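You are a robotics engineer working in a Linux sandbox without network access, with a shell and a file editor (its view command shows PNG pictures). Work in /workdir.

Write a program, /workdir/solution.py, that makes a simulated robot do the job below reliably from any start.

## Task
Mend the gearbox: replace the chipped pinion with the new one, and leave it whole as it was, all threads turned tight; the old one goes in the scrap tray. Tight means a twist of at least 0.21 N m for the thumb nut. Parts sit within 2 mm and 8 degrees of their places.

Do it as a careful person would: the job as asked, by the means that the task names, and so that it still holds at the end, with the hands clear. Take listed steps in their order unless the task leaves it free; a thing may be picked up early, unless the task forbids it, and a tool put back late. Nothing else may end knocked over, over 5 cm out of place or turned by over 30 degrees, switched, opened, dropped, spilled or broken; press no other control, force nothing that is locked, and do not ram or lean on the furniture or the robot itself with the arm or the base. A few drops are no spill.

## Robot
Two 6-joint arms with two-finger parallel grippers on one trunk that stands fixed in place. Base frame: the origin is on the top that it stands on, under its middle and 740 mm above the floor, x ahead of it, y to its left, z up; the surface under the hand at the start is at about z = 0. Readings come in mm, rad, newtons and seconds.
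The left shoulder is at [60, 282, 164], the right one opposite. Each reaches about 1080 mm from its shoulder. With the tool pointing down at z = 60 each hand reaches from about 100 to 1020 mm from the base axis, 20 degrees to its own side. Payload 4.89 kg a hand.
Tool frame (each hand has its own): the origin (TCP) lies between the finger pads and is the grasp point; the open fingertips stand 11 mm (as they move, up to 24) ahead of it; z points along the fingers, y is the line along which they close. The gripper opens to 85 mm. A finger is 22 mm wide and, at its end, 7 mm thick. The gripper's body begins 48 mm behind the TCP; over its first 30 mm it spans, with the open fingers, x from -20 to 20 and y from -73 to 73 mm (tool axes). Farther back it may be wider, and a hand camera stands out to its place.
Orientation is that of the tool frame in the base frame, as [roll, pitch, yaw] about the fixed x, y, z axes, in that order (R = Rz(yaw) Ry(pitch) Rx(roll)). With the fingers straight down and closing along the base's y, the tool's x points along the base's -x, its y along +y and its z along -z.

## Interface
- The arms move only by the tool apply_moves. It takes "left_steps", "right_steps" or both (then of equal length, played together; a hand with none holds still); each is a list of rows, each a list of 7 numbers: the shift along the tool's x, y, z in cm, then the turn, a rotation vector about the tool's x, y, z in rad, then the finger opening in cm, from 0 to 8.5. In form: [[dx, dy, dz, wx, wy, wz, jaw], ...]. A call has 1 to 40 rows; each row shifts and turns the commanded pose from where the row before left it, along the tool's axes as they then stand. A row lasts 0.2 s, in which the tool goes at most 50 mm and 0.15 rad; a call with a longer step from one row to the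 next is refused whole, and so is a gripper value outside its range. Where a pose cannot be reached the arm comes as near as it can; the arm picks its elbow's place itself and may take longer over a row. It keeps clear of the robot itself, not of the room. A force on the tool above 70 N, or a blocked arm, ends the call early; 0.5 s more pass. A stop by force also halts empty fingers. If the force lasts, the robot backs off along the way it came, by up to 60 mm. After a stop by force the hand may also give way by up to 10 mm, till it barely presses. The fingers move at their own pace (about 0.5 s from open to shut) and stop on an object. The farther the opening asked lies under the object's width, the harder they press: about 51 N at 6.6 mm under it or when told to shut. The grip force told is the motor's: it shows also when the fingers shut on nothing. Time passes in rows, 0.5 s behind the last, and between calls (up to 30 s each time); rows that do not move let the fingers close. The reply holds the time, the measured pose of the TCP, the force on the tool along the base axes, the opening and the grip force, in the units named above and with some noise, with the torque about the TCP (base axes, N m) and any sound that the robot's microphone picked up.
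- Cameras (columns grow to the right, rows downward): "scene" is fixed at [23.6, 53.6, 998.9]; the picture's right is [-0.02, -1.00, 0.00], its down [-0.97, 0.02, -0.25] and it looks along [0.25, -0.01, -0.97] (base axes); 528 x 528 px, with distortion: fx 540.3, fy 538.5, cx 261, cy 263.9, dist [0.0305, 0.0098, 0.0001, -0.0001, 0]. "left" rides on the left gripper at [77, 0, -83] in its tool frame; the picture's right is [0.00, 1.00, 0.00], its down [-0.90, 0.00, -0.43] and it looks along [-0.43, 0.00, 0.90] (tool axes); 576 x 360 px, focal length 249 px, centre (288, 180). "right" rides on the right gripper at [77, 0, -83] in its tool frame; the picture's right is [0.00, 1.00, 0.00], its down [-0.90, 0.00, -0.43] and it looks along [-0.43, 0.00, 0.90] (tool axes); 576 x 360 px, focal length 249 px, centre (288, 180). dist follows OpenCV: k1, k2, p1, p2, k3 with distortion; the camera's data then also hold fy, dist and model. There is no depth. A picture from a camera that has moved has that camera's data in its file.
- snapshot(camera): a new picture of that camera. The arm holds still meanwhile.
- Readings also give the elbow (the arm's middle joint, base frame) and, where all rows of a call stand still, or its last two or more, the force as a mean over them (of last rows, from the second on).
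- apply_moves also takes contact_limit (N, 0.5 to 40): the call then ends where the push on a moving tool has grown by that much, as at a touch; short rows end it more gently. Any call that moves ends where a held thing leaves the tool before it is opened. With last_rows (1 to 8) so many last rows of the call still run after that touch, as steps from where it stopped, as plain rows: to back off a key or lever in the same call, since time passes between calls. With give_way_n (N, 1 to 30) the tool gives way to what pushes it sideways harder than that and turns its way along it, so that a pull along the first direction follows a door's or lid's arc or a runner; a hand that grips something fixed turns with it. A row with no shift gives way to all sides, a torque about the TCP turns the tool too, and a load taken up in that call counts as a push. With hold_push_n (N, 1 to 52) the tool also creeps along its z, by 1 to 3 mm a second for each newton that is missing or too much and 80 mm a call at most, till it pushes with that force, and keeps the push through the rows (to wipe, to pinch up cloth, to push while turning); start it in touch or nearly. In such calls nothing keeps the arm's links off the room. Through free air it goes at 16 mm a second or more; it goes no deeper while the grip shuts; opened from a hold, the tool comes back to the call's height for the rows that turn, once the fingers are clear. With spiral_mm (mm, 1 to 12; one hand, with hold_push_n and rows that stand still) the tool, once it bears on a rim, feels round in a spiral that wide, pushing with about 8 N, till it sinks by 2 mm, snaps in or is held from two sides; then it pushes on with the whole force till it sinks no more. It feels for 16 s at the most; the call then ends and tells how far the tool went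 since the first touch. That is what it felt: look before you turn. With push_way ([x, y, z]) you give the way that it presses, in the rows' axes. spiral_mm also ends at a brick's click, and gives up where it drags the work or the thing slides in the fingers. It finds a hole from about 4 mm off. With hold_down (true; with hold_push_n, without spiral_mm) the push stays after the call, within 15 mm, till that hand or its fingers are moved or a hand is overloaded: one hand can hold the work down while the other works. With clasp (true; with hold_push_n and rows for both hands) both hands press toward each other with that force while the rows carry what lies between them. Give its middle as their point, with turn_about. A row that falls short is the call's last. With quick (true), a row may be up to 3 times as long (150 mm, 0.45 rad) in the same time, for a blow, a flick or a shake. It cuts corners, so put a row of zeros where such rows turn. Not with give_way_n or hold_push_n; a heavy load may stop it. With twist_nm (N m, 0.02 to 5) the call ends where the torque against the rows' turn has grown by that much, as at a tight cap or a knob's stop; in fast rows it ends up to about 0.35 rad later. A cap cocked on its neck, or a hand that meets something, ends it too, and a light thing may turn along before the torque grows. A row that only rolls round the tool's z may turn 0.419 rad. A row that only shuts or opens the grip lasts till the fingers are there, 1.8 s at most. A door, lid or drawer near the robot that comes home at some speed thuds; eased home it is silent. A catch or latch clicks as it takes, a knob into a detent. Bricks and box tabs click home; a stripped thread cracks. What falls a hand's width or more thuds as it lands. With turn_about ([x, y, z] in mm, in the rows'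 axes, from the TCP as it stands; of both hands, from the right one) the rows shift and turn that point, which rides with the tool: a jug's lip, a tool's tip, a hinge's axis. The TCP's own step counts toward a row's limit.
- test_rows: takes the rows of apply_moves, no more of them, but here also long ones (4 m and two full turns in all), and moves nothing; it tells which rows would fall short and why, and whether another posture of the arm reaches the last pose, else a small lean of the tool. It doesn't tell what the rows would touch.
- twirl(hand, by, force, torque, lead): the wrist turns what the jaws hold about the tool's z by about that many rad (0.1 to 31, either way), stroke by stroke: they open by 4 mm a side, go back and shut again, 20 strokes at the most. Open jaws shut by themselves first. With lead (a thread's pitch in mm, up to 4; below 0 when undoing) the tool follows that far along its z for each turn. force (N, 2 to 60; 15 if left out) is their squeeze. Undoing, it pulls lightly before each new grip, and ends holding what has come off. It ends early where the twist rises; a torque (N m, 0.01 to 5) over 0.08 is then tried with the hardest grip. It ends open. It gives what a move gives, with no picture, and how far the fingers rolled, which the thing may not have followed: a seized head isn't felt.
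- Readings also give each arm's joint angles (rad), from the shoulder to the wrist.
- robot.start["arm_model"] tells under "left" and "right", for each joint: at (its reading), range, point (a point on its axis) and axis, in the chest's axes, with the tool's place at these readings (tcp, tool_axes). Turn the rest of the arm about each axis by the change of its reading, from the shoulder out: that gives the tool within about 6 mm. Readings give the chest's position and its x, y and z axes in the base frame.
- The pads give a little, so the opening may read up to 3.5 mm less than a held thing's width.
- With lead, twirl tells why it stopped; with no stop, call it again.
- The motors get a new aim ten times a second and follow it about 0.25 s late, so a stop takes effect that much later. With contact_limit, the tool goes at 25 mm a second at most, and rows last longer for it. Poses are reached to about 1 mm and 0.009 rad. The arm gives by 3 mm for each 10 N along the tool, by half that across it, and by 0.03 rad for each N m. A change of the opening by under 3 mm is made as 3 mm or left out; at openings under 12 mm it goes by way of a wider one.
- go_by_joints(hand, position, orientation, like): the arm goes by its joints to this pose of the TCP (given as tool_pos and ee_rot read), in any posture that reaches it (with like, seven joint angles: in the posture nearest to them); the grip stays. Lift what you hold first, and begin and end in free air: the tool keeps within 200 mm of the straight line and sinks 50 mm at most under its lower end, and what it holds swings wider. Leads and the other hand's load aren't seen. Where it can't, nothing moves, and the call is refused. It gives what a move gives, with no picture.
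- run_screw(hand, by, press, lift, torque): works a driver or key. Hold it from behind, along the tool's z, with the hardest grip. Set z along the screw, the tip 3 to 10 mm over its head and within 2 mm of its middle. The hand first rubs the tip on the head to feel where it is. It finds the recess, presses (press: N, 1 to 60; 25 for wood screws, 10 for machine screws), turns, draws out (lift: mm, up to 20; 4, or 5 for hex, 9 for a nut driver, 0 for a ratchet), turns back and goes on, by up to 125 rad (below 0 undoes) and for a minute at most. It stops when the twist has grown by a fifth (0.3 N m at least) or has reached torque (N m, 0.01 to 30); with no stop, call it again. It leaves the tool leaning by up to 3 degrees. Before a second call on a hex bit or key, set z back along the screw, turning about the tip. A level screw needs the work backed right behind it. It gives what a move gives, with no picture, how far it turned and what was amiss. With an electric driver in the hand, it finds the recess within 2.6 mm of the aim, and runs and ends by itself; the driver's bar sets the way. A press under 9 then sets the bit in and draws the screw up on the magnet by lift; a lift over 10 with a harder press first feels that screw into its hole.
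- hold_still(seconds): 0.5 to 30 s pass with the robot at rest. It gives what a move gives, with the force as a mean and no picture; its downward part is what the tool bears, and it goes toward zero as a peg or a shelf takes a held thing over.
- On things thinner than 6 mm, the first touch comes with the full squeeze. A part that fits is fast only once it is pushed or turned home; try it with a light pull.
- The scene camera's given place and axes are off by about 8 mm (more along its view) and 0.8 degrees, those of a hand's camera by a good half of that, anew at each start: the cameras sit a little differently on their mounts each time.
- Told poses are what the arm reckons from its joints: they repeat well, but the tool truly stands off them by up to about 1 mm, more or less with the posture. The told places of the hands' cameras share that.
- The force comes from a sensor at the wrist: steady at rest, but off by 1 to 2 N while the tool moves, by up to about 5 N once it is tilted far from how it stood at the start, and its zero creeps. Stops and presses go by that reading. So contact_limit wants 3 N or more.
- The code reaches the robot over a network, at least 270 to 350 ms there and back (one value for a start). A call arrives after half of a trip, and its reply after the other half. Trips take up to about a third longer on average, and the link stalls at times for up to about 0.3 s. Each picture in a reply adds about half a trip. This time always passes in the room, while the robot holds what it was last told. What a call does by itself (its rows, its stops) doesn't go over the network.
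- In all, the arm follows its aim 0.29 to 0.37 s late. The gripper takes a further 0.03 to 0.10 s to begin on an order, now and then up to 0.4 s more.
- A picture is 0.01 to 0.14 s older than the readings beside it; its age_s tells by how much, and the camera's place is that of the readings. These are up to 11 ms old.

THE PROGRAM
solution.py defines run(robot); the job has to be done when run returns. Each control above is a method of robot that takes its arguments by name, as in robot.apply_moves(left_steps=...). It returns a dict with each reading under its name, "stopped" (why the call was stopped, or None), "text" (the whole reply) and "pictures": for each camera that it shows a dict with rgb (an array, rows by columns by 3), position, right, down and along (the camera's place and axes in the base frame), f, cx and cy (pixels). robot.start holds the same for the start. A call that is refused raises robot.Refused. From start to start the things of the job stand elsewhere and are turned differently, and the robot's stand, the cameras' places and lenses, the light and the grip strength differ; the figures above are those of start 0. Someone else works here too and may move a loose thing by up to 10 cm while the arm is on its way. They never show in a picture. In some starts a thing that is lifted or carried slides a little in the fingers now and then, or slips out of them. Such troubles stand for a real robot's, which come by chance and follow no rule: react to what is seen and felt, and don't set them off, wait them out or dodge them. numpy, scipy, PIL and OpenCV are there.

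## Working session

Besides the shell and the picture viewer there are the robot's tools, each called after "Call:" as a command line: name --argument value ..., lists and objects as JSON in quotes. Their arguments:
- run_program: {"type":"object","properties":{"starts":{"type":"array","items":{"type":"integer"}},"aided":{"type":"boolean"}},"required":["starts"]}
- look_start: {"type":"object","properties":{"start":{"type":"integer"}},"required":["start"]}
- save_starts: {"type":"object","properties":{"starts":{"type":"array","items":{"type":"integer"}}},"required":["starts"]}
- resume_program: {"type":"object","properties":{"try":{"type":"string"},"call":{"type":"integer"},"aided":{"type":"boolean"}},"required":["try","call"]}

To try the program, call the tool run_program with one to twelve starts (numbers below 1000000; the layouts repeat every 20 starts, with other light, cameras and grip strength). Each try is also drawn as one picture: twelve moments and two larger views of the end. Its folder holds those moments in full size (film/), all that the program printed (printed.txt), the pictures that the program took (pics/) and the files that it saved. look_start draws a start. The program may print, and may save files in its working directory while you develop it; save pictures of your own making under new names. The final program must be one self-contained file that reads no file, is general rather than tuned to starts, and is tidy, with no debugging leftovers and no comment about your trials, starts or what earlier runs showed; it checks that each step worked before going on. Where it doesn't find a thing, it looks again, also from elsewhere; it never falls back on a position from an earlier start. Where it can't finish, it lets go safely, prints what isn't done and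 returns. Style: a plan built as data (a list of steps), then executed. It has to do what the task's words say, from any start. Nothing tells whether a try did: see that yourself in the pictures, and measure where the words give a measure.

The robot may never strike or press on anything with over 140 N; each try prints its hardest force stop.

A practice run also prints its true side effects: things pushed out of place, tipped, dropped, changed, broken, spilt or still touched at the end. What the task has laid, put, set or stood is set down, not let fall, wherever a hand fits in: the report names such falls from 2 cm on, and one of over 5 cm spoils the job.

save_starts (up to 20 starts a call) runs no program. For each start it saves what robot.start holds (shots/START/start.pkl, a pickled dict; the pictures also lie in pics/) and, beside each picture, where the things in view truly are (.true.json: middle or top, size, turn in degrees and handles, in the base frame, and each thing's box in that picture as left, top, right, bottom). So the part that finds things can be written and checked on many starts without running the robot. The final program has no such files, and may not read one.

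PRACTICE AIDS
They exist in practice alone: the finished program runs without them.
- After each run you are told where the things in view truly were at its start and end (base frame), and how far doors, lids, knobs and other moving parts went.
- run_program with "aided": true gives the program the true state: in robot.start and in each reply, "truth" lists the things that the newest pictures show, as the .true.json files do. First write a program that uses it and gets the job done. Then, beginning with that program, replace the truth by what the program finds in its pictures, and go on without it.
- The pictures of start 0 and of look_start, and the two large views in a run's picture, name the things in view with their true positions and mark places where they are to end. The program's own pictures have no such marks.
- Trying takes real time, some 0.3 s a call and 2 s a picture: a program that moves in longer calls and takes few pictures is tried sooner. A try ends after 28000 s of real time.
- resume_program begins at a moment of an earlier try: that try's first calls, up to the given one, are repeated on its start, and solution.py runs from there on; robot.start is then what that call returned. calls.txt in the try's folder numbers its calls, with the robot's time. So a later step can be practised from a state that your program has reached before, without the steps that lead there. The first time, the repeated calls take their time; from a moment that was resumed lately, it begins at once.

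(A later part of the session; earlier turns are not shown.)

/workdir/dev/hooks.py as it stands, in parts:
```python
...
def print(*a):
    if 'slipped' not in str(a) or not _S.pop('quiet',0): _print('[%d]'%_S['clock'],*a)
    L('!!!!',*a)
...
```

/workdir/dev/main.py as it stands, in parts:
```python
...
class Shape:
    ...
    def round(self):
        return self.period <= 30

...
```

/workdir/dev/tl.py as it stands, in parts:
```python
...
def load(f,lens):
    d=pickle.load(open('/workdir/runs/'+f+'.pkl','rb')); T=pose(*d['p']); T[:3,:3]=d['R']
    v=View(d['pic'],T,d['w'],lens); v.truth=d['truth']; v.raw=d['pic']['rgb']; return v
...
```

```bash
cd /workdir/dev; ls; cat build.sh; cat ../runs/027_start2/printed.txt | head -80; grep -n "AT_REST\|LOOKOUT" src/*.py
```

```text
base0.py
base1.py
build.sh
dd.py
e1.py
e10.py
e11.py
e12.py
e2.py
e3.py
e4.py
e5.py
e6.py
e7.py
e8.py
e9.py
ed.py
ev.py
hooks.py
lg.py
main.py
mont.py
off.py
s1.py
src
src_023
src_025
src_before_recovery
t1.py
t10.py
t11.py
t12.py
t13.py
t14.py
t15.py
t16.py
t17.py
t18.py
t19.py
t2.py
t20.py
t21.py
t22.py
t23.py
t3.py
t30.py
t31.py
t4.py
t5.py
t6.py
t7.py
t8.py
t9.py
t_cal.py
ta.py
te.py
tl.py
unused.py
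x1.py
x2.py
x3.py
x4.py
x5.py
#!/bin/bash
cd /workdir/dev; cat src/*.py > main.py; cat main.py "$@" > ../solution.py; python3 -c "exec(open('/workdir/solution.py').read())"; rm -f log.txt; wc -l main.py
(330, -160, 680) tool [330.0, -160.1, 680.4] elbow [101.9, -394.9, 586.0] j [0.4, 0.113, 0.0, 0.428, 0.541, 1.571, 0.401] 
  z 45 yaw 0 [-210, -230, -360, 0, 0]
  z 95 yaw 0 [-200, -220, -360, 0, 0]
  z 150 yaw 0 [-200, -240, 0, 0, 0]
  z 95 yaw -90 [-210, -270, 0, 0, 0]
  z 95 yaw 90 [-190, -270, 0, 0, 0]
  z 280 yaw 0 [-160, -230, 0, 0, -380]
left hand would fall short: row 15, 16, 17, 18, 19, 20, 21, 22, 23, 24, 25, 26, 27, 28, 29, 30, 31 (row 15: the arm would meet the other arm; short by 8.0 mm and 0.0 rad; no clear posture reaches the last pose from here; it does with the tool turned by [-0.192, 0.192, 0.0] rad about the base axes)
(270, -140, 700) tool [270.4, -139.6, 699.1] elbow [108.8, -382.9, 585.1] j [0.534, 0.145, 0.0, 0.283, 0.428, 1.571, 0.536] 
  z 45 yaw 0 [-220, -260, -360, 0, 0]
  z 95 yaw 0 [-210, -250, -370, 0, 0]
  z 150 yaw 0 [-210, -340, 0, 0, 0]
  z 95 yaw -90 [-220, -330, 0, 0, 0]
  z 95 yaw 90 [-220, -330, 0, 0, 0]
  z 280 yaw 0 [-160, -240, 0, 0, -380]
left hand would fall short: row 16, 17, 18, 19, 20, 21, 22, 23, 24, 25, 26, 27, 28, 29, 30, 31 (row 16: the arm would meet the other arm; short by 6.0 mm and 0.0 rad; no clear posture reaches the last pose from here; it does with the tool turned by [-0.192, 0.192, 0.0] rad about the base axes)
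(220, -110, 720) tool [246.6, -126.0, 708.2] elbow [143.9, -352.9, 575.0] j [0.611, 0.255, 0.0, 0.042, 0.297, 1.571, 0.611] ulder); short by 8.0 mm and 0.0 rad)
right joints allow a turn about the tool's z of: [2.443, -3.665]
chest position: [0.1, -0.1, 164.0]
chest axes: [[1.0, 0.0, 0.0], [0.0, 1.0, 0.0], [0.0, 0.0, 1.0]]
  z 45 yaw 0 [-220, -290, -360, 0, 0]
  z 95 yaw 0 [-210, -270, -370, 0, 0]
  z 150 yaw 0 [-210, -340, 0, 0, 0]
  z 95 yaw -90 [-230, -330, 0, 0, 0]
  z 95 yaw 90 [-230, -330, 0, 0, 0]
  z 280 yaw 0 [-130, -180, -300, 0, -380]
left hand would fall short: row 10, 11, 12, 13, 14, 15, 16, 17, 18, 19, 20, 21, 22, 23, 24, 25, 26, 27, 28, 29, 30, 31 (row 10: the arm would meet the other arm; short by 8.0 mm and 0.0 rad; no clear posture reaches the last pose from here; it does with the tool turned by [-0.367, 0.367, 0.0] rad ab
(260, -40, 760) tool [246.5, -124.9, 708.1] elbow [145.0, -352.0, 574.9] j [0.613, 0.26, 0.0, 0.033, 0.293, 1.571, 0.614] lder); short by 13.0 mm and 0.0 rad)
right joints allow a turn about the tool's z of: [2.443, -3.665]
chest position: [0.1, -0.1, 164.0]
chest axes: [[1.0, 0.0, 0.0], [0.0, 1.0, 0.0], [0.0, 0.0, 1.0]]
  z 45 yaw 0 [-220, -290, -360, 0, 0]
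  z 95 yaw 0 [-210, -270, -370, 0, 0]
  z 150 yaw 0 [-210, -340, 0, 0, 0]
  z 95 yaw -90 [-230, -330, 0, 0, 0]
  z 95 yaw 90 [-230, -330, 0, 0, 0]
  z 280 yaw 0 [-130, -180, -300, 0, -380]
left hand would fall short: row 10, 11, 12, 13, 14, 15, 16, 17, 18, 19, 20, 21, 22, 23, 24, 25, 26, 27, 28, 29, 30, 31 (row 10: the arm would meet the other arm; short by 8.0 mm and 0.0 rad; no clear posture reaches the last pose from here; it does with the tool turned by [-0.367, 0.367, 0.0] rad ab
src/60_job.py:5:LOOKOUTS = [(400, 470, 320), (260, 130, 360), (230, -100, 280)]
src/60_job.py:6:MORE_LOOKOUTS = [(170, 30, 260, 0), (400, -200, 330, -40), (300, 300, 330, 40), (250, -150, 280, -90),
src/60_job.py:8:AT_REST, OPEN_GROUND = (330, -160, 680), np.array([330.0, 60.0])
src/60_job.py:124:        yield from self.overview[len(LOOKOUTS) - 1::-1]
src/60_job.py:125:        for place in MORE_LOOKOUTS:
src/60_job.py:183:        wide = (self.look_from(hand_at(*place)) for place in LOOKOUTS + MORE_LOOKOUTS)
src/60_job.py:509:        self.idle.move([raised(self.idle.aim, 480 - self.idle.aim[2, 3]), hand_at(*AT_REST)])
src/60_job.py:512:        return self.idle.tool[2, 3] > AT_REST[2] - 100
src/60_job.py:515:        self.overview = [self.look_from(hand_at(*place)) for place in LOOKOUTS]
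```

```bash
cd /workdir/dev; cat src/60_job.py
```

```text
# ---------------------------------------------------------------------------------------------------------------------
# The job.

LOOKOUTS = [(400, 470, 320), (260, 130, 360), (230, -100, 280)]
MORE_LOOKOUTS = [(170, 30, 260, 0), (400, -200, 330, -40), (300, 300, 330, 40), (250, -150, 280, -90),
                 (400, 560, 320, 90)]
AT_REST, OPEN_GROUND = (330, -160, 680), np.array([330.0, 60.0])
HOVER, CARRY_HEIGHT, STEEPEST_LEAN = 32.0, 38.0, 62.0
FINGER_ROOM, LEAST_FINGER_ROOM = 13.0, 8.0
CERTAIN, SURE, HIDDEN = 0.75, 0.6, 0.13
STROKE, STROKE_ROWS = 300.0, 13
PULL, TIGHT, SNAP_FORCE, HARDEST_PULL = 4.0, 0.4, 52.0, 50.0


@dataclass(eq=False)
class Part:
    name: str
    shape: Shape
    placed: np.ndarray
    seat: np.ndarray = None
    entry: float = 0.0
    seat_yaw: float = 0.0
    grasp: np.ndarray = None
    width: float = 0.0
    lost: bool = False
    tight: bool = False

    @property
    def on_axis(self):
        """Whether it sits on its shaft, pin or stud, home or not."""
        if self.lost or self.seat is None:
            return False
        off = inverse(self.seat) @ self.placed
        return (np.linalg.norm(off[:2, 3]) < 3.5 and tilt_of(off) < 12 and self.placed[2, 3] < self.entry + 3
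                and (self.shape.round or abs(wrap(yaw_of(off), self.shape.period)) < 8))

    @property
    def home(self):
        return self.on_axis and self.placed[2, 3] < self.seat[2, 3] + 2.5

    @property
    def stands(self):
        """Whether it stands on its foot on the bench."""
        return not self.lost and self.placed[2, 3] < 3 and tilt_of(self.placed) < 7

    @property
    def middle(self):
        return apply(self.placed, self.shape.middle)

    @property
    def solids(self):
        return [apply(self.placed, solid) for solid in self.shape.walls or self.shape.solids]


def lean_of(tool):
    return tilt_of(tool @ DOWN)


def by_yaw(tools, yaw):
    """The poses of the hand, each with how far it is turned from that yaw as its cost."""
    return [(abs(wrap(yaw_of(tool @ DOWN) - yaw)), tool) for tool in tools]


def best_rest(shape, grasp, hand):
    """How a thing that is held so is best left on a flat top, the nearer to upright the better: (cost, its pose)."""
    leans = np.arange(-STEEPEST_LEAN, STEEPEST_LEAN + 1)
    ups = np.array([np.sin(np.radians(leans)), 0 * leans, -np.cos(np.radians(leans))])
    tilts, stays = np.degrees(np.arccos(np.clip(grasp[:3, 2] @ ups, -1, 1))), np.array(shape.rests[1:])
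    heights = -(apply(grasp, shape.corners) @ ups).min(0)
    falls = np.maximum(0, -(hand @ ups).min(0) - heights)
    costs = np.where(tilts < shape.rests[0], tilts, (stays + 6 * np.abs(tilts[:, None] - stays)).min(1))
    costs += 10 * falls + 0.1 * np.abs(leans)
    best = np.argmin(costs)
    placed = pose(z=heights[best] + falls[best], about_y=leans[best]) @ DOWN @ grasp
    return costs[best], pose(yaw=-yaw_of(placed)) @ pose(*-apply(placed, shape.middle)[:2]) @ placed


def ways_to_right(shape, placed):
    """For each width at which a thing that lies so can be taken: (cost, pose of the hand), the cheapest first."""
    ways = {}
    for pinch, depth in ((pinch, depth) for pinch in shape.pinches for depth in pinch.depths):
        hand = hand_cloud(pinch.width, pinch.width + LEAST_FINGER_ROOM)
        for hold in pinch.tools(depth):
            tool = placed @ hold
            if lean_of(tool) < STEEPEST_LEAN and abs(tool[2, 1]) < 0.45 and apply(tool, hand)[:, 2].min() > -0.5:
                cost = (3 * best_rest(shape, inverse(hold), hand)[0] + 0.3 * lean_of(tool) + 150 * abs(tool[2, 1])
                        + np.linalg.norm(apply(hold, [0, 0, fingertip(pinch.width) - 10]) - shape.middle) - 3 * depth)
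                ways.setdefault(pinch.width, []).append((cost, tool))
    return [(width, sorted(options, key=lambda option: option[0])) for width, options in ways.items()]


class Job:
    def __init__(self, robot):
        self.robot, self.arm, self.idle = robot, Arm(robot, 'left'), Arm(robot, 'right')
        self.lens, self.bench = Lens(), Bench()
        self.parts, self.fixed, self.overview, self.pins = {}, [], [], []
        self.frame = self.held = None

    # Looking.

    def look(self):
        picture = self.robot.snapshot(camera=self.arm.hand)['pictures'][self.arm.hand]
        return View(picture, self.arm.tool, self.arm.opening, self.lens)

    def look_from(self, tool):
        """A view from there, from higher up if something is in the way, or from as near as the arm comes."""
        self.arm.move(self.route(self.above_all(tool)))
        self.check_held()
        return self.look()

    def look_at(self, place, height, wrist):
        """A view of that place from above with the wrist so turned; from farther off where the hand does not reach."""
        away = unit(OPEN_GROUND - place[:2])
        for distance in (0, 50, 100, 170):
            x, y, z = *(place[:2] + distance * away), height + distance / 2
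            tool = self.above_all(hand_at(x, y, z, self.arm.swing(hand_at(x, y, z)) + wrist))
            if self.arm.reaches(self.route(tool)):
                return self.look_from(tool)
        return self.look()

    def overviews(self):
        """The wide views taken so far, and then new ones."""
        yield from self.overview[len(LOOKOUTS) - 1::-1]
        for place in MORE_LOOKOUTS:
            yield self.look_from(hand_at(*place))

    def could_be(self, part, placed):
        """Whether a thing seen there is not already accounted for as something else."""
        middle = apply(placed, part.shape.middle)
        twins = [other for other in self.parts.values() if other is not part and other.shape is part.shape]
        return (all(np.linalg.norm(twin.middle - middle) > 0.8 * part.shape.radius for twin in twins)
                and self.bench.read(self.bench.clutter, middle) < 30)

    def sight(self, part, view, span):
        """Looks in this view for the part standing where it was last seen, or else within the span; True if found."""
        def guesses():
            yield part.placed
            yield from likely_places(part.shape, [view], part.placed[:2, 3], span)

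        def merit(result):
            return self.could_be(part, result.placed) * (result.score + HIDDEN * bool(self.held))
        best = first_good((best_fit(part.shape, guess, [view]) for guess in guesses()), merit, CERTAIN)
        if merit(best) > SURE:
            part.placed = best.placed
        return merit(best) > SURE

    def examine(self, part, place):
        """Looks closely from three sides whether the part lies about there, whichever way up; True if it does."""
        shape, heights = part.shape, self.bench.heights(self.solids(without=part), margin=3)
        views = [self.look_at(place, 135 + 0.7 * shape.radius, wrist) for wrist in (-120, 0, 120)]
        ground = self.bench.read(heights, place + np.vstack([circle(40), circle(90), [(0, 0)]])).max()
        guesses = likely_places(shape, views, place, 60 + shape.radius, np.arange(0, min(ground, SHAFT_TOP) + 6, 10))

        def merit(result):
            lowest = shape.lowest(result.placed)
            support = self.bench.read(heights, apply(result.placed, shape.cloud)).max()
            afloat = max(0, -lowest - 1.5, lowest - support - 2)
            inside = np.linalg.norm((result.placed - self.frame)[:2, 3]) < 60
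            return self.could_be(part, result.placed) * (result.score + HIDDEN * inside - 0.04 * afloat)

        def attempts():
            plausible = [guess for guess in guesses if self.could_be(part, guess)]
            for guess, higher in itertools.product(plausible[:3], (0, 14, -14)):
                if not higher or 0 < guess[2, 3] + higher < ground + 10:
                    yield max(fits_any_way(shape, raised(guess, higher), views), key=merit)
            yield best_fit(shape, part.placed if part.seat is None else part.seat, views, ON_AXIS)
        best = first_good(attempts(), merit, CERTAIN)
        if merit(best) <= SURE:
            return False
        part.placed, part.lost = best.placed, False
        if part.on_axis:
            self.measure_on_axis(part)
        elif part.stands:
            part.placed = best_fit(shape, pose(*best.placed[:2, 3], yaw=yaw_of(best.placed)), views).placed
        return True

    def suspects(self, part):
        """Places where the part may be: its last one, its seat, and any patch of its colour on the bench."""
        last, box = part.middle[:2], self.frame[:2, 3]
        yield last
        near = (self.look_at(place, 260, wrist) for place in (last, box) for wrist in (-90, 90))
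        wide = (self.look_from(hand_at(*place)) for place in LOOKOUTS + MORE_LOOKOUTS)
        for view in itertools.chain(near, wide):
            guesses = likely_places(part.shape, [view], view.tool[:2, 3], 400, count=8)
            places = [guess[:2, 3] for guess in guesses if self.could_be(part, guess) and guess[0, 3] > 30]
            yield from [place for place in places if 130 < np.linalg.norm(place - self.arm.base) < 880][:2]
        yield box

    def search(self, part):
        part.lost, examined = True, []
        if not self.held:
            self.arm.jaw = 85.0
        for place in self.suspects(part):
            if all(np.linalg.norm(place - other) > 40 for other in examined):
                examined.append(place)
                if self.examine(part, place):
                    return
        raise Trouble(f'the {part.name} is not to be seen')

    def locate(self, part):
        """Looks for a standing part from here, then from elsewhere; True if it is where it was thought to be."""
        expected = part.placed
        if part.lost or not self.sight(part, self.look(), 130):
            self.search(part)
            return False
        points = [part.shape.middle] if part.shape.round else part.shape.cloud
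        return np.linalg.norm(apply(part.placed, points) - apply(expected, points), axis=1).max() < 4

    def measure_on_axis(self, part):
        """Looks how high the part sits on its shaft, pin or stud; False if it is not seen there."""
        view = self.look()
        spreads = LEVEL if part.shape is BRIDGE else ON_AXIS
        best = closest(best_fit(part.shape, raised(part.seat, height), [view], spreads)
                       for height in np.arange(0, part.entry - part.seat[2, 3] + 1, 6))
        if best.score > 0.4:
            part.placed = raised(best.placed, max(0, part.seat[2, 3] - best.placed[2, 3]))
        return best.score > 0.4

    def track_held(self, view):
        """Follows the held part where it has slid in the fingers."""
        part, tool = self.held, self.arm.tool
        expected, pads = tool @ part.grasp, tool @ pose(z=fingertip(self.arm.opening) - 8)
        guesses = [raised(expected, -slide) @ pose(yaw=turn) for slide in (0, 5, 10)
                   for turn in ((0, 7, -7) if part.shape is PINION else (0,))]
        best = closest(fit(part.shape, guess, [view], IN_HAND, pivot=pads) for guess in guesses)
        if best.score > max(0.4, agreement(part.shape, expected, [view]) + 0.12):
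            part.grasp = inverse(tool) @ best.placed

    # Getting about.

    def solids(self, without=None):
        others = [part for part in self.parts.values() if part not in (self.held, without)]
        return self.fixed + [solid for part in others for solid in part.solids]

    def overlap(self, heights, tool, cloud):
        return self.bench.overlap(heights, np.vstack([apply(tool, cloud), self.arm.links(tool)]))

    def floors(self, tools):
        """For each pose of the hand, the height at which the arm and its load are well clear of all that is known."""
        cloud = hand_cloud(self.arm.jaw, self.arm.opening)
        if self.held:
            cloud = np.vstack([cloud, apply(self.held.grasp, self.held.shape.cloud)])
        heights = np.maximum(self.bench.heights(self.solids(), margin=12) + 11, CARRY_HEIGHT)
        return np.array([tool[2, 3] + self.overlap(heights, tool, cloud) for tool in tools])

    def above_all(self, tool):
        return raised(tool, max(0, self.floors([tool])[0] - tool[2, 3]))

    def route(self, goal):
        """Waypoints to the goal: straight up, over all that is known to stand in the way, and straight down."""
        line = self.arm.round_base([self.arm.aim, *self.arm.between(self.arm.aim, goal, step=15.0)])
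        own, floors = np.array([tool[2, 3] for tool in line]), self.floors(line)
        floors[[0, -1]] = np.maximum(floors, own)[[0, -1]]
        if not self.bench.bare.any():
            floors = np.maximum(floors, min(own[-1], Bench.TALLEST + 40))
        apart = np.abs(np.arange(len(line))[:, None] - np.arange(len(line)))
        levels = np.max(floors - 12.0 * np.maximum(apart - 1, 0), axis=1)
        way = [raised(tool, level - z) for tool, level, z in zip(line, levels, own)]
        rise = [way[0], STILL] if levels[0] > own[0] + 2 else []
        sink = [STILL, *self.arm.between(way[-1], goal, step=10.0)] if levels[-1] > own[-1] + 2 else [goal]
        return [*rise, *way[2:-1:2], way[-1], *sink]

    def check_held(self):
        part = self.held
        if part and ('left the tool' in self.arm.stopped or self.arm.opening < part.width - 7):
            self.held, part.placed, part.lost = None, pose(*self.arm.tool[:2, 3]), True
            raise Trouble(f'the {part.name} has slipped out of the fingers')

    def play(self, rows, **options):
        """Runs the rows; False if a touch or a twist that was asked for ended them."""
        whole = self.arm.play(rows, **options)
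        self.check_held()
        if not whole and not (options and 'asked' in self.arm.stopped):
            raise Trouble(self.arm.stopped or 'the hand does not reach there')
        return whole

    def move(self, waypoints, step=40.0, **options):
        return self.play(self.arm.rows(waypoints, step), **options)

    def set_jaw(self, opening):
        """The row that takes the fingers to this opening."""
        self.arm.jaw = opening
        return [self.arm.row()]

    def best_tool(self, options, width, without, room=FINGER_ROOM, dearest=1000):
        """Of these (cost, pose of the hand) the cheapest pose that is in reach and clear of other things, or None."""
        cloud = hand_cloud(width, width + room)
        layers = [self.bench.heights(self.solids(without), margin) for margin in (0, 5, 12)]

        def full_cost(cost, tool):
            points = np.vstack([apply(tool, cloud), apply(tool @ pose(z=-HOVER / 2), cloud), self.arm.links(tool)])
            return cost + np.dot([self.bench.overlap(layer, points) > 0.5 for layer in layers], (1000, 150, 50))
        options = [(full_cost(cost, tool), tool) for cost, tool in options if self.arm.suits(tool)]
        tools = [tool for cost, tool in sorted(options, key=lambda option: option[0]) if cost < dearest]
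        return next((tool for tool in tools[:20] + tools[20:300:10] if self.arm.reaches(self.route(tool))), None)

    # Picking up and putting down.
< truncated lines 299-463 >
...Trouble(f'the {part.name} has tilted in the fingers')
        return seat @ inverse(part.grasp)

    def wiggle(self, width):
        """Rows that take the hand twice round a small circle, with a slight turn to and fro."""
        angles = np.arange(17) * 45.0
        places = np.c_[heading(angles), np.sin(np.radians(angles / 2))] * width
        steps = np.diff(np.vstack([np.zeros(3), places, np.zeros((4, 3))]), axis=0)
        return [self.arm.row((x, y, 0), (0, 0, turn)) for x, y, turn in steps]

    def feel_in(self, short, yaw=None):
        """Lowers the held part onto its shaft, pin or stud, feeling about till it is no more than so far from home."""
        part = self.held
        for turn in (0, 0, 7, -7) if part.shape is PINION else (0, 0, 0):
            tool = self.present(yaw) @ pose(yaw=turn)
            above = raised(tool, self.arm.aim[2, 3] - tool[2, 3])
            self.move([above, STILL, STILL, raised(tool, -5)], step=3.0, contact_limit=6)
            for width in (0.7, 1.5):
                if self.arm.tool[2, 3] > tool[2, 3] + short:
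                    self.play(self.wiggle(width), hold_push_n=7)
            if self.arm.tool[2, 3] < tool[2, 3] + short:
                return
            part.placed = self.arm.tool @ part.grasp
        raise Trouble(f'the {part.name} does not go in')

    # Threads.

    def stroke(self, way):
        """Rows that turn the nut down (way 1) or up (way -1) by one stroke of the wrist."""
        turn = way * STROKE / STROKE_ROWS
        return [self.arm.row((0, 0, THREAD_PITCH * turn / 360), (0, 0, turn))] * STROKE_ROWS

    def new_hold(self, way, slack=0.0):
        """Rows that let go of the nut, turn the wrist back and grip again."""
        rows = [self.arm.row((0, 0, slack))] * (slack > 0) + self.set_jaw(NUT.grip.width + FINGER_ROOM - 2)
        rows += [self.arm.row(turn=(0, 0, -way * STROKE / STROKE_ROWS))] * STROKE_ROWS
        return rows + self.set_jaw(0.0)

    def holds_by_thread(self, rows):
        """Runs the rows and then tries the held nut with a light pull, which is left on."""
        self.play(rows + [self.arm.row((0, 0, -PULL / 2))] * 2 + [self.arm.row()] * 3)
        return self.arm.force[2] < -4.5

    # The steps of the plan.

    def make_room(self):
        self.idle.move([raised(self.idle.aim, 480 - self.idle.aim[2, 3]), hand_at(*AT_REST)])

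    def has_room(self):
        return self.idle.tool[2, 3] > AT_REST[2] - 100

    def find_gearbox(self):
        self.overview = [self.look_from(hand_at(*place)) for place in LOOKOUTS]
        self.lens.balance = colour_balance(self.overview)
        for view in self.overviews():
            view.channels.clear()
            frame = gearbox_in(view, view.tool[:2, 3])
            if frame is None:
                continue
            stations = [((0, -25, 190), -120), ((0, 0, 150), -50), ((-20, 25, 220), 20), ((0, 0, 160), 90)]
            self.arm.move([raised(hand_at(*frame[:2, 3], 0), self.arm.aim[2, 3])])
            views = [self.look_from(frame @ hand_at(*place, yaw)) for place, yaw in stations]
            members = [(PLATE, pose()), (KNOB, pose(z=KNOB_SEAT)), *((NUT, pose(*post, NUT_SEAT)) for post in POSTS)]
            frame = calibrate(views + self.overview[1:], frame, members)
            if min(agreement(shape, frame @ seat, views) for shape, seat in members) > SURE:
                self.overview += views
                return self.lay_out(frame)

    def lay_out(self, frame):
        self.frame, self.fixed = frame, [apply(frame, solid) for solid in HOUSING]
        for name, shape, place, entry in [('knob', KNOB, (0, 0, KNOB_SEAT), SHAFT_TOP),
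                                          ('left nut', NUT, (*POSTS[0], NUT_SEAT), STUD_TOP),
                                          ('right nut', NUT, (*POSTS[1], NUT_SEAT), STUD_TOP),
                                          ('bridge', BRIDGE, (0, 0, BRIDGE_SEAT), SHAFT_TOP),
                                          ('spider', SPIDER, (0, 0, SPIDER_SEAT), SHAFT_TOP)]:
            seat, yaw = frame @ pose(*place), yaw_of(frame) - (90 if shape is BRIDGE else 0)
            self.parts[name] = Part(name, shape, seat, seat, entry, yaw)

    def knows_gearbox(self):
        return self.frame is not None

    def survey_bench(self):
        for name, shape in (('tray', TRAY), ('new pinion', PINION)):
            part = Part(name, shape, pose(*self.frame[:2, 3]))
            if not any(self.sight(part, view, 450) for view in self.overviews()):
                raise Trouble(f'the {name} is not to be seen')
            self.parts[name] = part
        self.bench.learn(self.overview, self.solids())

    def knows_bench(self):
        return bool(self.free_places(self.parts['bridge']))

    def take_off(self, part):
        home = part.home
        self.pick(part)
        if home and part.on_axis:
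            part.seat = part.placed
        self.park()

    def unscrew(self, part):
        if not part.on_axis:
            return self.take_off(part)
        home = part.home
        self.pick(part, yaw=self.arm.swing(part.seat) - STROKE / 2)
        if home:
            part.seat = part.placed
        for number in range(12):
            caught = self.holds_by_thread((self.new_hold(-1, PULL) if number else []) + self.stroke(-1))
            part.placed = self.arm.tool @ part.grasp
            if not caught:
                return self.park()
        raise Trouble(f'the {part.name} does not come off')

    def is_parked(self, part):
        if not part.on_axis:
            self.locate(part)
        return part.stands

    def find_pins(self):
        spider = self.parts['spider']
        views = [self.look_from(self.frame @ hand_at(20, 0, 135, yaw)) for yaw in (-60, 0)]
        best = closest(fit(SPIDER, spider.seat @ pose(yaw=turn), views) for turn in range(-60, 60, 12))
        if best.score < 0.4:
            raise Trouble('the spider is not seen in its place')
        spider.placed = spider.seat = pose(*spider.seat[:3, 3], yaw=yaw_of(best.placed))
        spider.seat_yaw = yaw_of(spider.seat)
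        self.pins = [spider.seat @ pose(yaw=turn) @ pose(PIN_CIRCLE, 0, PINION_SEAT - SPIDER_SEAT)
                     for turn in (0, 120, -120)]
        self.fixed += [apply(pin, PIN) for pin in self.pins]
        self.parts.update({f'pinion {k}': Part('pinion', PINION, pin) for k, pin in enumerate(self.pins)})

    def knows_pins(self):
        return bool(self.pins)

    def find_chipped(self):
        view = self.look_from(self.frame @ hand_at(60, 0, 140))
        brownness = [np.median(sample(view.channel('brown') / (view.channel('light') + 10),
                                      view.pixels(apply(pin, at_height(circle(16), 14)))[None])) for pin in self.pins]
        order = np.argsort(brownness)
        if brownness[order[2]] < brownness[order[1]] + 0.12:
            raise Trouble('no pinion looks worn')
        pin = self.pins[order[2]]
        fits = [best_fit(shape, self.pins[k], [view], ON_AXIS) for k, shape in zip(order, (PINION, PINION, CHIPPED))]
        phase = np.angle(sum(f.score ** 2 * np.exp(2j * np.pi * yaw_of(f.placed) / PINION.period) for f in fits))
        seat = pose(*pin[:3, 3], yaw=phase / (2 * np.pi) * PINION.period)
        inward = wrap(yaw_of(pin) + 180)
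        yaw = min((inward, inward + 180), key=lambda yaw: abs(self.arm.wrist(hand_at(*pin[:3, 3], yaw))) > 140)
        self.parts['chipped pinion'] = Part('chipped pinion', CHIPPED, seat, seat, PIN_TOP, seat_yaw=yaw)
        del self.parts[f'pinion {order[2]}']
        new = self.parts['new pinion']
        new.seat, new.entry, new.seat_yaw = seat, PIN_TOP, yaw

    def knows_chipped(self):
        return 'chipped pinion' in self.parts

    def scrap(self, part):
        tray = self.parts['tray']
        if part.lost and self.is_scrapped(part):
            return
        self.pick(part)
        for _ in range(4):
            tools = [tray.placed @ pose(z=TRAY_FLOOR, yaw=turn) @ inverse(part.grasp) for turn in range(0, 360, 15)]
            tool = self.best_tool(by_yaw(tools, 0.0), part.width, tray)
            if tool is None:
                raise Trouble('the hand does not reach the tray')
            self.lift()
            self.move(self.route(raised(tool, CARRY_HEIGHT + 10)), step=32.0)
            if self.locate(tray):
                return self.set_down(tool @ part.grasp)
        raise Trouble('the tray is not where it was seen')

    def is_scrapped(self, part):
        """Whether something covers a pinion's share of the tray's red floor."""
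        tray = self.parts['tray']
        view = self.look_at(tray.middle, 150, self.arm.wrist(self.arm.tool))
        if not self.sight(tray, view, 130):
            self.search(tray)
            view = self.look()
        floor = apply(tray.placed, np.mgrid[-50:51:2, -40:41:2, 8:9].reshape(3, -1).T)
        redness = sample(view.likeness('red'), view.pixels(floor[view.sees(floor)])[None])
        part.lost = np.mean(redness < 0.4 * np.percentile(redness, 80)) < 0.08
        if not part.lost:
            part.placed = tray.placed
        return not part.lost

    def put_in(self, part):
        self.pick(part)
        self.feel_in(short=3)
        self.release()

    def is_home(self, part):
        part.lost = not self.measure_on_axis(part)
        return part.home

    def screw_on(self, part):
        yaw = self.arm.swing(part.seat) + STROKE / 2
        self.pick(part, yaw)
        if not part.on_axis:
            self.feel_in(short=10, yaw=yaw)
        for number in range(12):
            if number:
                self.play(self.new_hold(1, PULL * (number == 1)))
            if not self.play(self.stroke(1), twist_nm=0.12):
                break
            if number == 0 and not self.holds_by_thread([]):
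                raise Trouble(f'the thread of the {part.name} has not caught')
        self.release()

    def tighten(self, part):
        self.pick(part, yaw_of(self.arm.tool @ DOWN))
        self.held = None
        self.arm.call('twirl', hand=self.arm.hand, by=16, force=40, torque=TIGHT, lead=THREAD_PITCH)
        part.tight = 'rose to the torque asked' in self.arm.text
        self.held = part
        self.release()

    def is_tight(self, part):
        return part.tight and self.is_home(part)

    def press_on(self, part):
        self.arm.jaw = 0.0
        tool = part.seat @ hand_at(0, 0, part.shape.height + fingertip(0))
        self.move(self.route(raised(tool, HOVER / 2)))
        self.move([raised(tool, 8), STILL, raised(tool, -4)], step=3.0, contact_limit=5)
        self.play([self.arm.row()] * 15, hold_push_n=SNAP_FORCE)
        part.tight = self.arm.heard.rfind('snap') > self.arm.heard.rfind('pop')
        self.move([raised(tool, HOVER / 2)], step=8.0)
        self.play(self.set_jaw(part.width + FINGER_ROOM))

    def withdraw(self):
        self.move(self.route(raised(self.frame @ DOWN, 280)))

    def is_clear(self):
        return self.arm.tool[2, 3] > 250

    def let_go(self):
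        """Leaves the hand empty and clear of everything; what cannot be parked is lowered where the hand is."""
        if self.held:
            with suppress(Trouble):
                return self.park()
        if self.held:
            self.arm.move([raised(self.arm.aim, -self.arm.aim[2, 3])], step=4.0, contact_limit=4)
            self.held.placed, self.held.lost, self.held = self.arm.tool @ self.held.grasp, True, None
        self.arm.play(self.set_jaw(min(85.0, max(self.arm.jaw, self.arm.opening + 10))))
        self.arm.move([raised(self.arm.aim, max(0, 150 - self.arm.aim[2, 3]))], step=20.0)


# ---------------------------------------------------------------------------------------------------------------------
# The plan.

@dataclass
class Step:
    words: str
    action: object
    check: object
    part: str = None


LOOKING_ROUND = [
    Step('draw the right arm out of the way', Job.make_room, Job.has_room),
    Step('find the gearbox', Job.find_gearbox, Job.knows_gearbox),
    Step('find the tray, the new pinion and room for the parts', Job.survey_bench, Job.knows_bench),
]
OPENING = [
    Step('pull the knob off', Job.take_off, Job.is_parked, 'knob'),
    Step('undo the left nut', Job.unscrew, Job.is_parked, 'left nut'),
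    Step('undo the right nut', Job.unscrew, Job.is_parked, 'right nut'),
    Step('lift the bridge off', Job.take_off, Job.is_parked, 'bridge'),
    Step('find the pins', Job.find_pins, Job.knows_pins),
    Step('lift the spider off', Job.take_off, Job.is_parked, 'spider'),
]
MENDING = [
    Step('find the chipped pinion', Job.find_chipped, Job.knows_chipped),
    Step('put the chipped pinion in the scrap tray', Job.scrap, Job.is_scrapped, 'chipped pinion'),
    Step('put the new pinion in', Job.put_in, Job.is_home, 'new pinion'),
]
CLOSING = [
    Step('put the spider back', Job.put_in, Job.is_home, 'spider'),
    Step('put the bridge back', Job.put_in, Job.is_home, 'bridge'),
    Step('screw the left nut on', Job.screw_on, Job.is_home, 'left nut'),
    Step('turn the left nut tight', Job.tighten, Job.is_tight, 'left nut'),
    Step('screw the right nut on', Job.screw_on, Job.is_home, 'right nut'),
    Step('turn the right nut tight', Job.tighten, Job.is_tight, 'right nut'),
    Step('put the knob back', Job.put_in, Job.is_home, 'knob'),
    Step('press the knob home', Job.press_on, Job.is_tight, 'knob'),
    Step('take the hand away', Job.withdraw, Job.is_clear),
]
PLAN = LOOKING_ROUND + OPENING + MENDING + CLOSING
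TRIES = 4


def digging_out(job, name, steps):
    """The steps that remain once this part has fallen into the gearbox: open that, fetch the part out, and go on."""
    opening = [step for step in OPENING if (job.parts[step.part].on_axis if step.part else not step.check(job))]
    fetching = Step(f'fetch the {name} out of the gearbox', Job.take_off, Job.is_parked, name)
    return [*opening, fetching, *(step for step in steps if step not in OPENING + CLOSING), *CLOSING]


def carry_out(job, step):
    arguments = [job.parts[step.part]] if step.part else []
    for _ in range(TRIES):
        try:
            step.action(job, *arguments)
            if step.check(job, *arguments):
                return True
            print(f'Could not {step.words}: the check failed.')
        except (Trouble, job.robot.Refused) as trouble:
            print(f'Could not {step.words}: {trouble}.')
        try:
            job.let_go()
        except (Trouble, job.robot.Refused) as trouble:
            print(f'Could not clear the hand: {trouble}.')
    return False


def run(robot):
    job, steps = Job(robot), PLAN
    while steps:
        step = steps[0]
        if carry_out(job, step):
            steps = steps[1:]
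        elif step.part and job.is_buried(job.parts[step.part]):
            steps = digging_out(job, step.part, steps)
        else:
            print('Not done: ' + '; '.join(left.words for left in steps) + '.')
            return
    print('The gearbox is mended.')
```

```bash
cd /workdir/dev; sed -n 296,466p src/60_job.py
```

```text
        return next((tool for tool in tools[:20] + tools[20:300:10] if self.arm.reaches(self.route(tool))), None)

    # Picking up and putting down.

    def approach(self, part, yaw):
        """Brings the open fingers over the part, first sought or stood up if need be; gives the pose for the grip."""
        grip = part.shape.grip
        for _ in range(8):
            if part.lost:
                self.search(part)
            self.arm.jaw, expected = grip.width + FINGER_ROOM, part.placed
            if part.on_axis:
                tool = expected @ hand_at(0, 0, grip.height, yaw - yaw_of(expected))
                self.move(self.route(raised(tool, HOVER / 2)))
                return tool
            tools = [expected @ hand_at(0, 0, grip.height, turn) for turn in grip.yaws] if part.stands else []
            as_before = 0.0 if part.grasp is None else yaw_of(expected @ inverse(part.grasp) @ DOWN)
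            tool = self.best_tool(by_yaw(tools, as_before), grip.width, part)
            if tool is None:
                self.stand_up(part)
                continue
            self.move(self.route(raised(tool, HOVER)))
            if self.locate(part):
                shift = pose(*(part.placed - expected)[:3, 3])
                return (shift if part.shape.round else part.placed @ inverse(expected)) @ tool
        raise Trouble(f'the {part.name} does not stand ready')

    def seize(self, part, tool, width):
        """Feels the open fingers down beside the part and shuts them."""
        self.move([tool @ pose(z=-HOVER / 2), STILL, tool], step=4.0, contact_limit=5)
        down = np.linalg.norm((self.arm.tool - tool)[:3, 3]) < 3.5
        if down:
            self.play(self.set_jaw(0.0))
        if not down or abs(self.arm.opening + 1 - width) > 4:
            part.lost = True
            raise Trouble(f'the fingers have not got the {part.name}')
        self.held, part.grasp, part.width = part, inverse(self.arm.tool) @ part.placed, width

    def pick(self, part, yaw=None):
        self.seize(part, self.approach(part, part.seat_yaw if yaw is None else yaw), part.shape.grip.width)
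        seen = fit(part.shape, part.placed, [self.look()], reaches=(4, 3, 2, 2))
        if seen.score > SURE and np.linalg.norm((seen.placed - part.placed)[:2, 3]) < (1.5 if part.on_axis else 6):
            part.placed, part.grasp = seen.placed, inverse(self.arm.tool) @ seen.placed

    def stand_up(self, part):
        """Takes the part as it lies and leaves it on the free bench, turned as far toward upright as the hand can."""
        part.lost = True
        for width, options in ways_to_right(part.shape, part.placed):
            tool = self.best_tool(options, width, part, LEAST_FINGER_ROOM)
            if tool is not None:
                self.arm.jaw = width + LEAST_FINGER_ROOM
                self.move(self.route(raised(tool @ pose(z=-HOVER / 2), HOVER / 2)))
                self.seize(part, tool, width)
                return self.park()
        if self.is_buried(part):
            raise Trouble(f'the {part.name} has fallen into the gearbox')
        self.drag_clear(part)

    def is_buried(self, part):
        """Whether the part is lost in the gearbox while that is not yet open."""
        return (part.lost and part.shape.round and self.parts['spider'].on_axis
                and np.linalg.norm(part.middle[:2] - self.frame[:2, 3]) < 100)

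    def drag_clear(self, part):
        """Presses the shut fingers on a part that they do not get round, and draws it toward open ground."""
        corners = apply(part.placed, part.shape.corners)
        top = corners[corners[:, 2] > corners[:, 2].max() - 1.5].mean(0)
        room = self.bench.distances(self.bench.heights(self.solids(without=part)) > corners[:, 2].min() + 5)
        ways = heading(np.arange(0, 360, 15))
        gaps = sum(np.minimum(self.bench.read(room, part.middle[:2] + step * ways), 60 + part.shape.radius)
                   for step in (10, 25))
        way = np.append(ways[np.argmax(gaps + 5 * ways @ unit(OPEN_GROUND - top[:2]))], 0)
        options = [(abs(lean), pose(*top, yaw=yaw) @ pose(about_y=lean) @ hand_at(0, 0, fingertip(0)))
                   for yaw in range(0, 360, 15) for lean in (0, 15, -15, 30, -30)]
        tool = self.best_tool(options, 0.0, part, room=0.0)
        if tool is None:
            raise Trouble(f'the hand does not get at the {part.name}')
        self.arm.jaw = 0.0
        self.move(self.route(raised(tool, HOVER / 2)))
        self.move([raised(tool, 8), STILL, raised(tool, -4)], step=3.0, contact_limit=4)
        down = [float(share) for share in -tool[2, :3]]
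        self.play([self.arm.row()] * 4 + [self.arm.row(2 * way @ tool[:3, :3])] * 12, hold_push_n=7, push_way=down)
        self.move([raised(self.arm.tool, HOVER)], step=10.0)

    def lift(self):
        """Draws the held part straight up, till it is clear of its shaft, pin or stud and nothing holds it back."""
        part = self.held
        if part.seat is None or np.linalg.norm((self.arm.tool @ part.grasp - part.seat)[:2, 3]) > 6:
            return
        self.move([raised(self.arm.aim, max(0, part.entry + 11 - (self.arm.tool @ part.grasp)[2, 3]))], step=15.0)
        while self.arm.force[2] < -7:
            if self.arm.force[2] < -HARDEST_PULL:
                raise Trouble(f'the {part.name} is stuck')
            self.move([raised(self.arm.aim, 3)])

    def release(self):
        part, self.held = self.held, None
        part.placed = self.arm.tool @ part.grasp
        rows = self.set_jaw(part.width + FINGER_ROOM)
        self.play(rows + self.arm.rows([self.arm.tool, raised(self.arm.tool, HOVER)], step=12.0))

    def set_down(self, placed):
        """Lowers the held part, from above that place, till it stands."""
        part = self.held
        self.track_held(self.look())
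        tool = placed @ inverse(part.grasp)
        above = raised(tool, self.arm.aim[2, 3] - tool[2, 3])
        rows = self.arm.rows([above, raised(tool, 6)], step=5.0) + [self.arm.row(tool[2, :3] * -2.0)] * 7
        self.play(rows, contact_limit=3)
        if (self.arm.tool @ part.grasp)[2, 3] > placed[2, 3] + 10:
            raise Trouble(f'something is in the way under the {part.name}')
        self.release()
        part.placed = pose(*part.middle[:2], placed[2, 3], yaw=yaw_of(part.placed))

    def free_places(self, part):
        """Places all over the bare bench for the part, best first: near, in easy reach and with room for the hand."""
        bench = self.bench
        room = bench.distances(~bench.bare | (bench.heights(self.solids(without=part)) > 0))
        from_tall = bench.distances(bench.clutter > 40)
        spots = np.stack(np.meshgrid(np.arange(100, 620, 15.0), np.arange(-300, 700, 15.0)), -1).reshape(-1, 2)
        reach = np.linalg.norm(spots - self.arm.base, axis=1)
        from_robot = np.minimum(np.linalg.norm(spots, axis=1), np.linalg.norm(spots - self.idle.base, axis=1) - 100)
        common = (np.linalg.norm(spots - part.placed[:2, 3], axis=1) + 12 * np.maximum(0, 330 - reach)
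                  + 3 * np.maximum(0, reach - 620) + 6 * np.maximum(0, 240 - from_robot)
                  + 3 * np.maximum(0, 130 - bench.read(from_tall, spots)))
        options = []
        for turn in (0, 45, -45, 90, -90) if part.shape is BRIDGE else (0,):
            turned = pose(yaw=yaw_of(part.placed) + turn)
            gap = bench.read(room, spots[:, None] + apply(turned, part.shape.cloud)[:, :2]).min(1)
            costs = common + 12 * np.maximum(0, 55 - gap) + abs(turn) / 2 + 1e4 * (gap <= 12)
            chosen = np.argsort(costs)[np.arange(26) ** 2]
            options += [(costs[k], pose(*spots[k]) @ turned) for k in chosen if gap[k] > 12]
        return [placed for _, placed in sorted(options, key=lambda option: option[0])]

    def park(self):
        """Leaves the held part on the free bench; if not yet upright, then so that the hand can go on righting it."""
        part = self.held
        resting = best_rest(part.shape, part.grasp, hand_cloud(part.width))[1]
        next_ways = ways_to_right(part.shape, resting)[:1] if tilt_of(resting) > part.shape.rests[0] else []

        def can_go_on(spot, ways):
            return all(self.best_tool([(0, spot @ tool) for cost, tool in options[:12] if cost < options[0][0] + 50],
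                                      width, part, LEAST_FINGER_ROOM, dearest=200) is not None
                       for width, options in ways)
        for ways, place in itertools.product((next_ways, []), self.free_places(part)):
            spots = [place @ pose(yaw=turn) for turn in range(0, 360, 180 if part.shape is BRIDGE else 30)]
            tools = [spot @ resting @ inverse(part.grasp) for spot in spots if can_go_on(spot, ways)]
            tool = self.best_tool(by_yaw(tools, yaw_of(self.arm.tool @ DOWN)), part.width, part, dearest=200)
            if tool is not None:
                self.lift()
                self.move(self.route(raised(tool, CARRY_HEIGHT)), step=32.0)
                self.bench.use_up([apply(tool @ part.grasp, part.shape.corners)])
                return self.set_down(tool @ part.grasp)
        raise Trouble(f'there is no room for the {part.name}')

    def present(self, yaw=None):
        """Brings the held part over its seat; gives the hand's pose with the part home."""
        part = self.held
        yaw = part.seat_yaw if yaw is None else yaw
        turn = wrap(yaw - yaw_of(part.seat @ inverse(part.grasp) @ DOWN))
        if part.shape is not NUT:
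            turn -= wrap(turn, part.shape.period)
        seat, clear = part.seat @ pose(yaw=turn), part.entry + 11 - part.seat[2, 3]
        self.lift()
        self.move(self.route(raised(seat, clear) @ inverse(part.grasp)), step=32.0)
        self.track_held(self.look())
        if tilt_of(self.arm.tool @ part.grasp) > 8:
            raise Trouble(f'the {part.name} has tilted in the fingers')
        return seat @ inverse(part.grasp)

    def wiggle(self, width):
```

```bash
cd /workdir/dev; cat src/40_arm.py; ls ../shots | head -30
```

```text
# ---------------------------------------------------------------------------------------------------------------------
# Motion.

WRIST_RANGE, WRIST_CENTRE = 166.0, (0, 0, -242)
UPPER_ARM, FOREARM, WRIST_LINKS, SPAN = 425.0, 392.0, (127.0, 100.0), (160.0, 805.0)
LINK_RADIUS, FOREARM_END_RADIUS = 60.0, 100.0
UNDERSIDE = np.vstack([at_height(circle(np.sin(angle), corners=1 + int(14 * np.sin(angle))), -np.cos(angle))
                       for angle in np.radians([0, 20, 40, 65, 90])])
GIVE = np.array([0.15, 0.15, 0.3])
STILL = None


class Trouble(Exception):
    """A step did not work out; it may be tried again."""


class Arm:
    def __init__(self, robot, hand):
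        self.robot, self.hand = robot, hand
        self.heard = ''
        self.read(robot.start)
        self.jaw = min(self.opening, 85.0)
        model = robot.start['arm_model'][hand]
        joints = np.array(model['point']) + robot.start['chest position']
        self.shoulder, self.base = joints[0], joints[0, :2]
        x, y = joints[-1, :2] - self.base
        self.offset = np.hypot(x, y) * np.sin(model['at'][0] * model['axis'][0][2] - np.arctan2(y, x))

    def read(self, reply):
        def reading(name):
            return reply[f'{self.hand}_{name}']
        self.tool = pose(*reading('tool_pos'))
        self.tool[:3, :3] = Rotation.from_euler('xyz', reading('ee_rot')).as_matrix()
        self.force = np.array(reply.get(f'{self.hand}_mean force', reading('force')), float)
        self.opening = reading('gripper_width')
        self.stopped, self.text = reply.get('stopped') or '', reply['text']
        self.heard += ' '.join(re.findall(r'heard: (.*)', self.text))
        self.aim = pose(*(-self.force * GIVE if np.linalg.norm(self.force) > 3 else np.zeros(3))) @ self.tool

    def swing(self, tool):
        """How far the whole arm is swung about its base with the tool there."""
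        x, y = apply(tool, WRIST_CENTRE)[:2] - self.base
        return np.degrees(np.arctan2(y, x) + np.arcsin(np.clip(self.offset / np.hypot(x, y), -1, 1)))

    def wrist(self, tool):
        """The last joint's angle with the tool there."""
        return wrap(yaw_of(tool @ DOWN) - self.swing(tool))

    def wrist_joints(self, tool):
        """Where the wrist's three joints are with the tool there, from the forearm on, and the elbow's axis."""
        third, across = apply(tool, WRIST_CENTRE), np.append(heading(self.swing(tool) + 90), 0)
        second = third + WRIST_LINKS[1] * unit(np.cross(across, tool[:3, 2]))
        return second + WRIST_LINKS[0] * across, second, third, across

    def suits(self, tool):
        """Whether the wrist and the elbow are within their ranges with the tool there."""
        span = np.linalg.norm(self.wrist_joints(tool)[0] - self.shoulder)
        return abs(self.wrist(tool)) < WRIST_RANGE and SPAN[0] < span < SPAN[1]

    def links(self, tool):
        """Points on the underside of the wrist and the forearm with the tool there."""
        first, second, third, across = self.wrist_joints(tool)
        span = first - self.shoulder
        along = min(UPPER_ARM, (UPPER_ARM ** 2 - FOREARM ** 2 + span @ span) / (2 * np.linalg.norm(span)))
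        elbow = self.shoulder + along * unit(span) + np.sqrt(UPPER_ARM ** 2 - along ** 2) * unit(np.cross(span, across))
        axis = np.vstack([np.linspace(third, second, 4), np.linspace(second, first, 5), np.linspace(first, elbow, 10)])
        return np.vstack([*(axis[:, None] + LINK_RADIUS * UNDERSIDE), first + FOREARM_END_RADIUS * UNDERSIDE])

    def between(self, start, goal, step, turn=7.5):
        """Poses on the straight way to the goal; the wrist keeps within its range."""
        def numbers(tool):
            yaw = self.wrist(tool) + self.swing(tool)
            lean = Rotation.from_matrix((pose(yaw=-yaw) @ tool @ DOWN)[:3, :3]).as_rotvec(degrees=True)
            return np.array([*tool[:3, 3], *lean[:2], yaw])
        first, change = numbers(start), numbers(goal) - numbers(start)
        count = int(np.ceil(max(np.linalg.norm(change[:3]) / step, np.linalg.norm(change[3:]) / turn, 1e-3)))
        stops = [first + change * k / count for k in range(1, count + 1)]
        return [pose(x, y, z, yaw=yaw) @ pose(about_x=a, about_y=b) @ DOWN for x, y, z, a, b, yaw in stops]

    def round_base(self, line):
        """The poses, those between the ends moved out from the arm's base where they come near it."""
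        offsets = np.array([tool[:2, 3] for tool in line]) - self.base
        radii = np.linalg.norm(offsets, axis=1)
        stretches = np.maximum(0, min(radii[0], radii[-1], 300) / radii - 1)
        return [pose(*offset * stretch) @ tool for tool, offset, stretch in zip(line, offsets, stretches)]

    def row(self, shift=(0, 0, 0), turn=(0, 0, 0)):
        return [*(float(v) / 10 for v in shift), *(float(v) for v in np.radians(turn)), float(self.jaw) / 10]

    def rows(self, waypoints, step, turn=7.5):
        rows, here = [], self.aim
        for goal in waypoints:
            for there in [here] if goal is STILL else self.between(here, goal, step, turn):
                change = inverse(here) @ there
                rows.append(self.row(change[:3, 3], Rotation.from_matrix(change[:3, :3]).as_rotvec(degrees=True)))
                here = there
        return rows

    def call(self, control, **arguments):
        self.read(getattr(self.robot, control)(**arguments))

    def play(self, rows, **options):
        """Runs the rows; True if they ran to their end."""
        for first in range(0, len(rows), 40):
            self.call('apply_moves', **{f'{self.hand}_steps': rows[first:first + 40]}, **options)
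            if self.stopped or 'out of reach' in self.text:
                return False
        return True

    def move(self, waypoints, step=40.0, **options):
        return self.play(self.rows(waypoints, step), **options)

    def reaches(self, waypoints):
        stops = [point for point in waypoints[::-3][::-1] if point is not STILL]
        rows = self.rows(stops, step=120.0, turn=45.0)[:40]
        return 'fall short' not in self.robot.test_rows(**{f'{self.hand}_steps': rows})['text']

0
1
10
11
12
13
14
15
16
17
18
19
2
3
4
5
6
7
8
9
```

```bash
cd /workdir; python3 - <<'E'
import json,glob
for s in range(20):
    fs=glob.glob(f'shots/{s}/pics/*scene*.true.json')
    d=json.load(open(fs[0]))
    items=d if isinstance(d,list) else d.get('things',d)
    out=[]
    for it in items:
        n=it.get('name')
        if n and any(k in n for k in ('tray','new','housing','gearbox')):
            p=it.get('middle') or it.get('top')
            out.append((n,[round(v) for v in p]))
    print(s,out)
E
cat runs/026_start2/printed.txt | head -20; cat runs/026_start1/printed.txt | head
```

```text
[217] Could not undo the right nut: the right nut has slipped out of the fingers.
[323] Could not undo the right nut: the hand does not reach there.
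[466] Could not put the chipped pinion in the scrap tray: the hand does not reach there.
[613] Could not put the bridge back: the fingers have not got the bridge.
[958] The gearbox is mended.
[893] The gearbox is mended.Traceback (most recent call last):
  File "<stdin>", line 11, in <module>
TypeError: 'NoneType' object is not iterable
```

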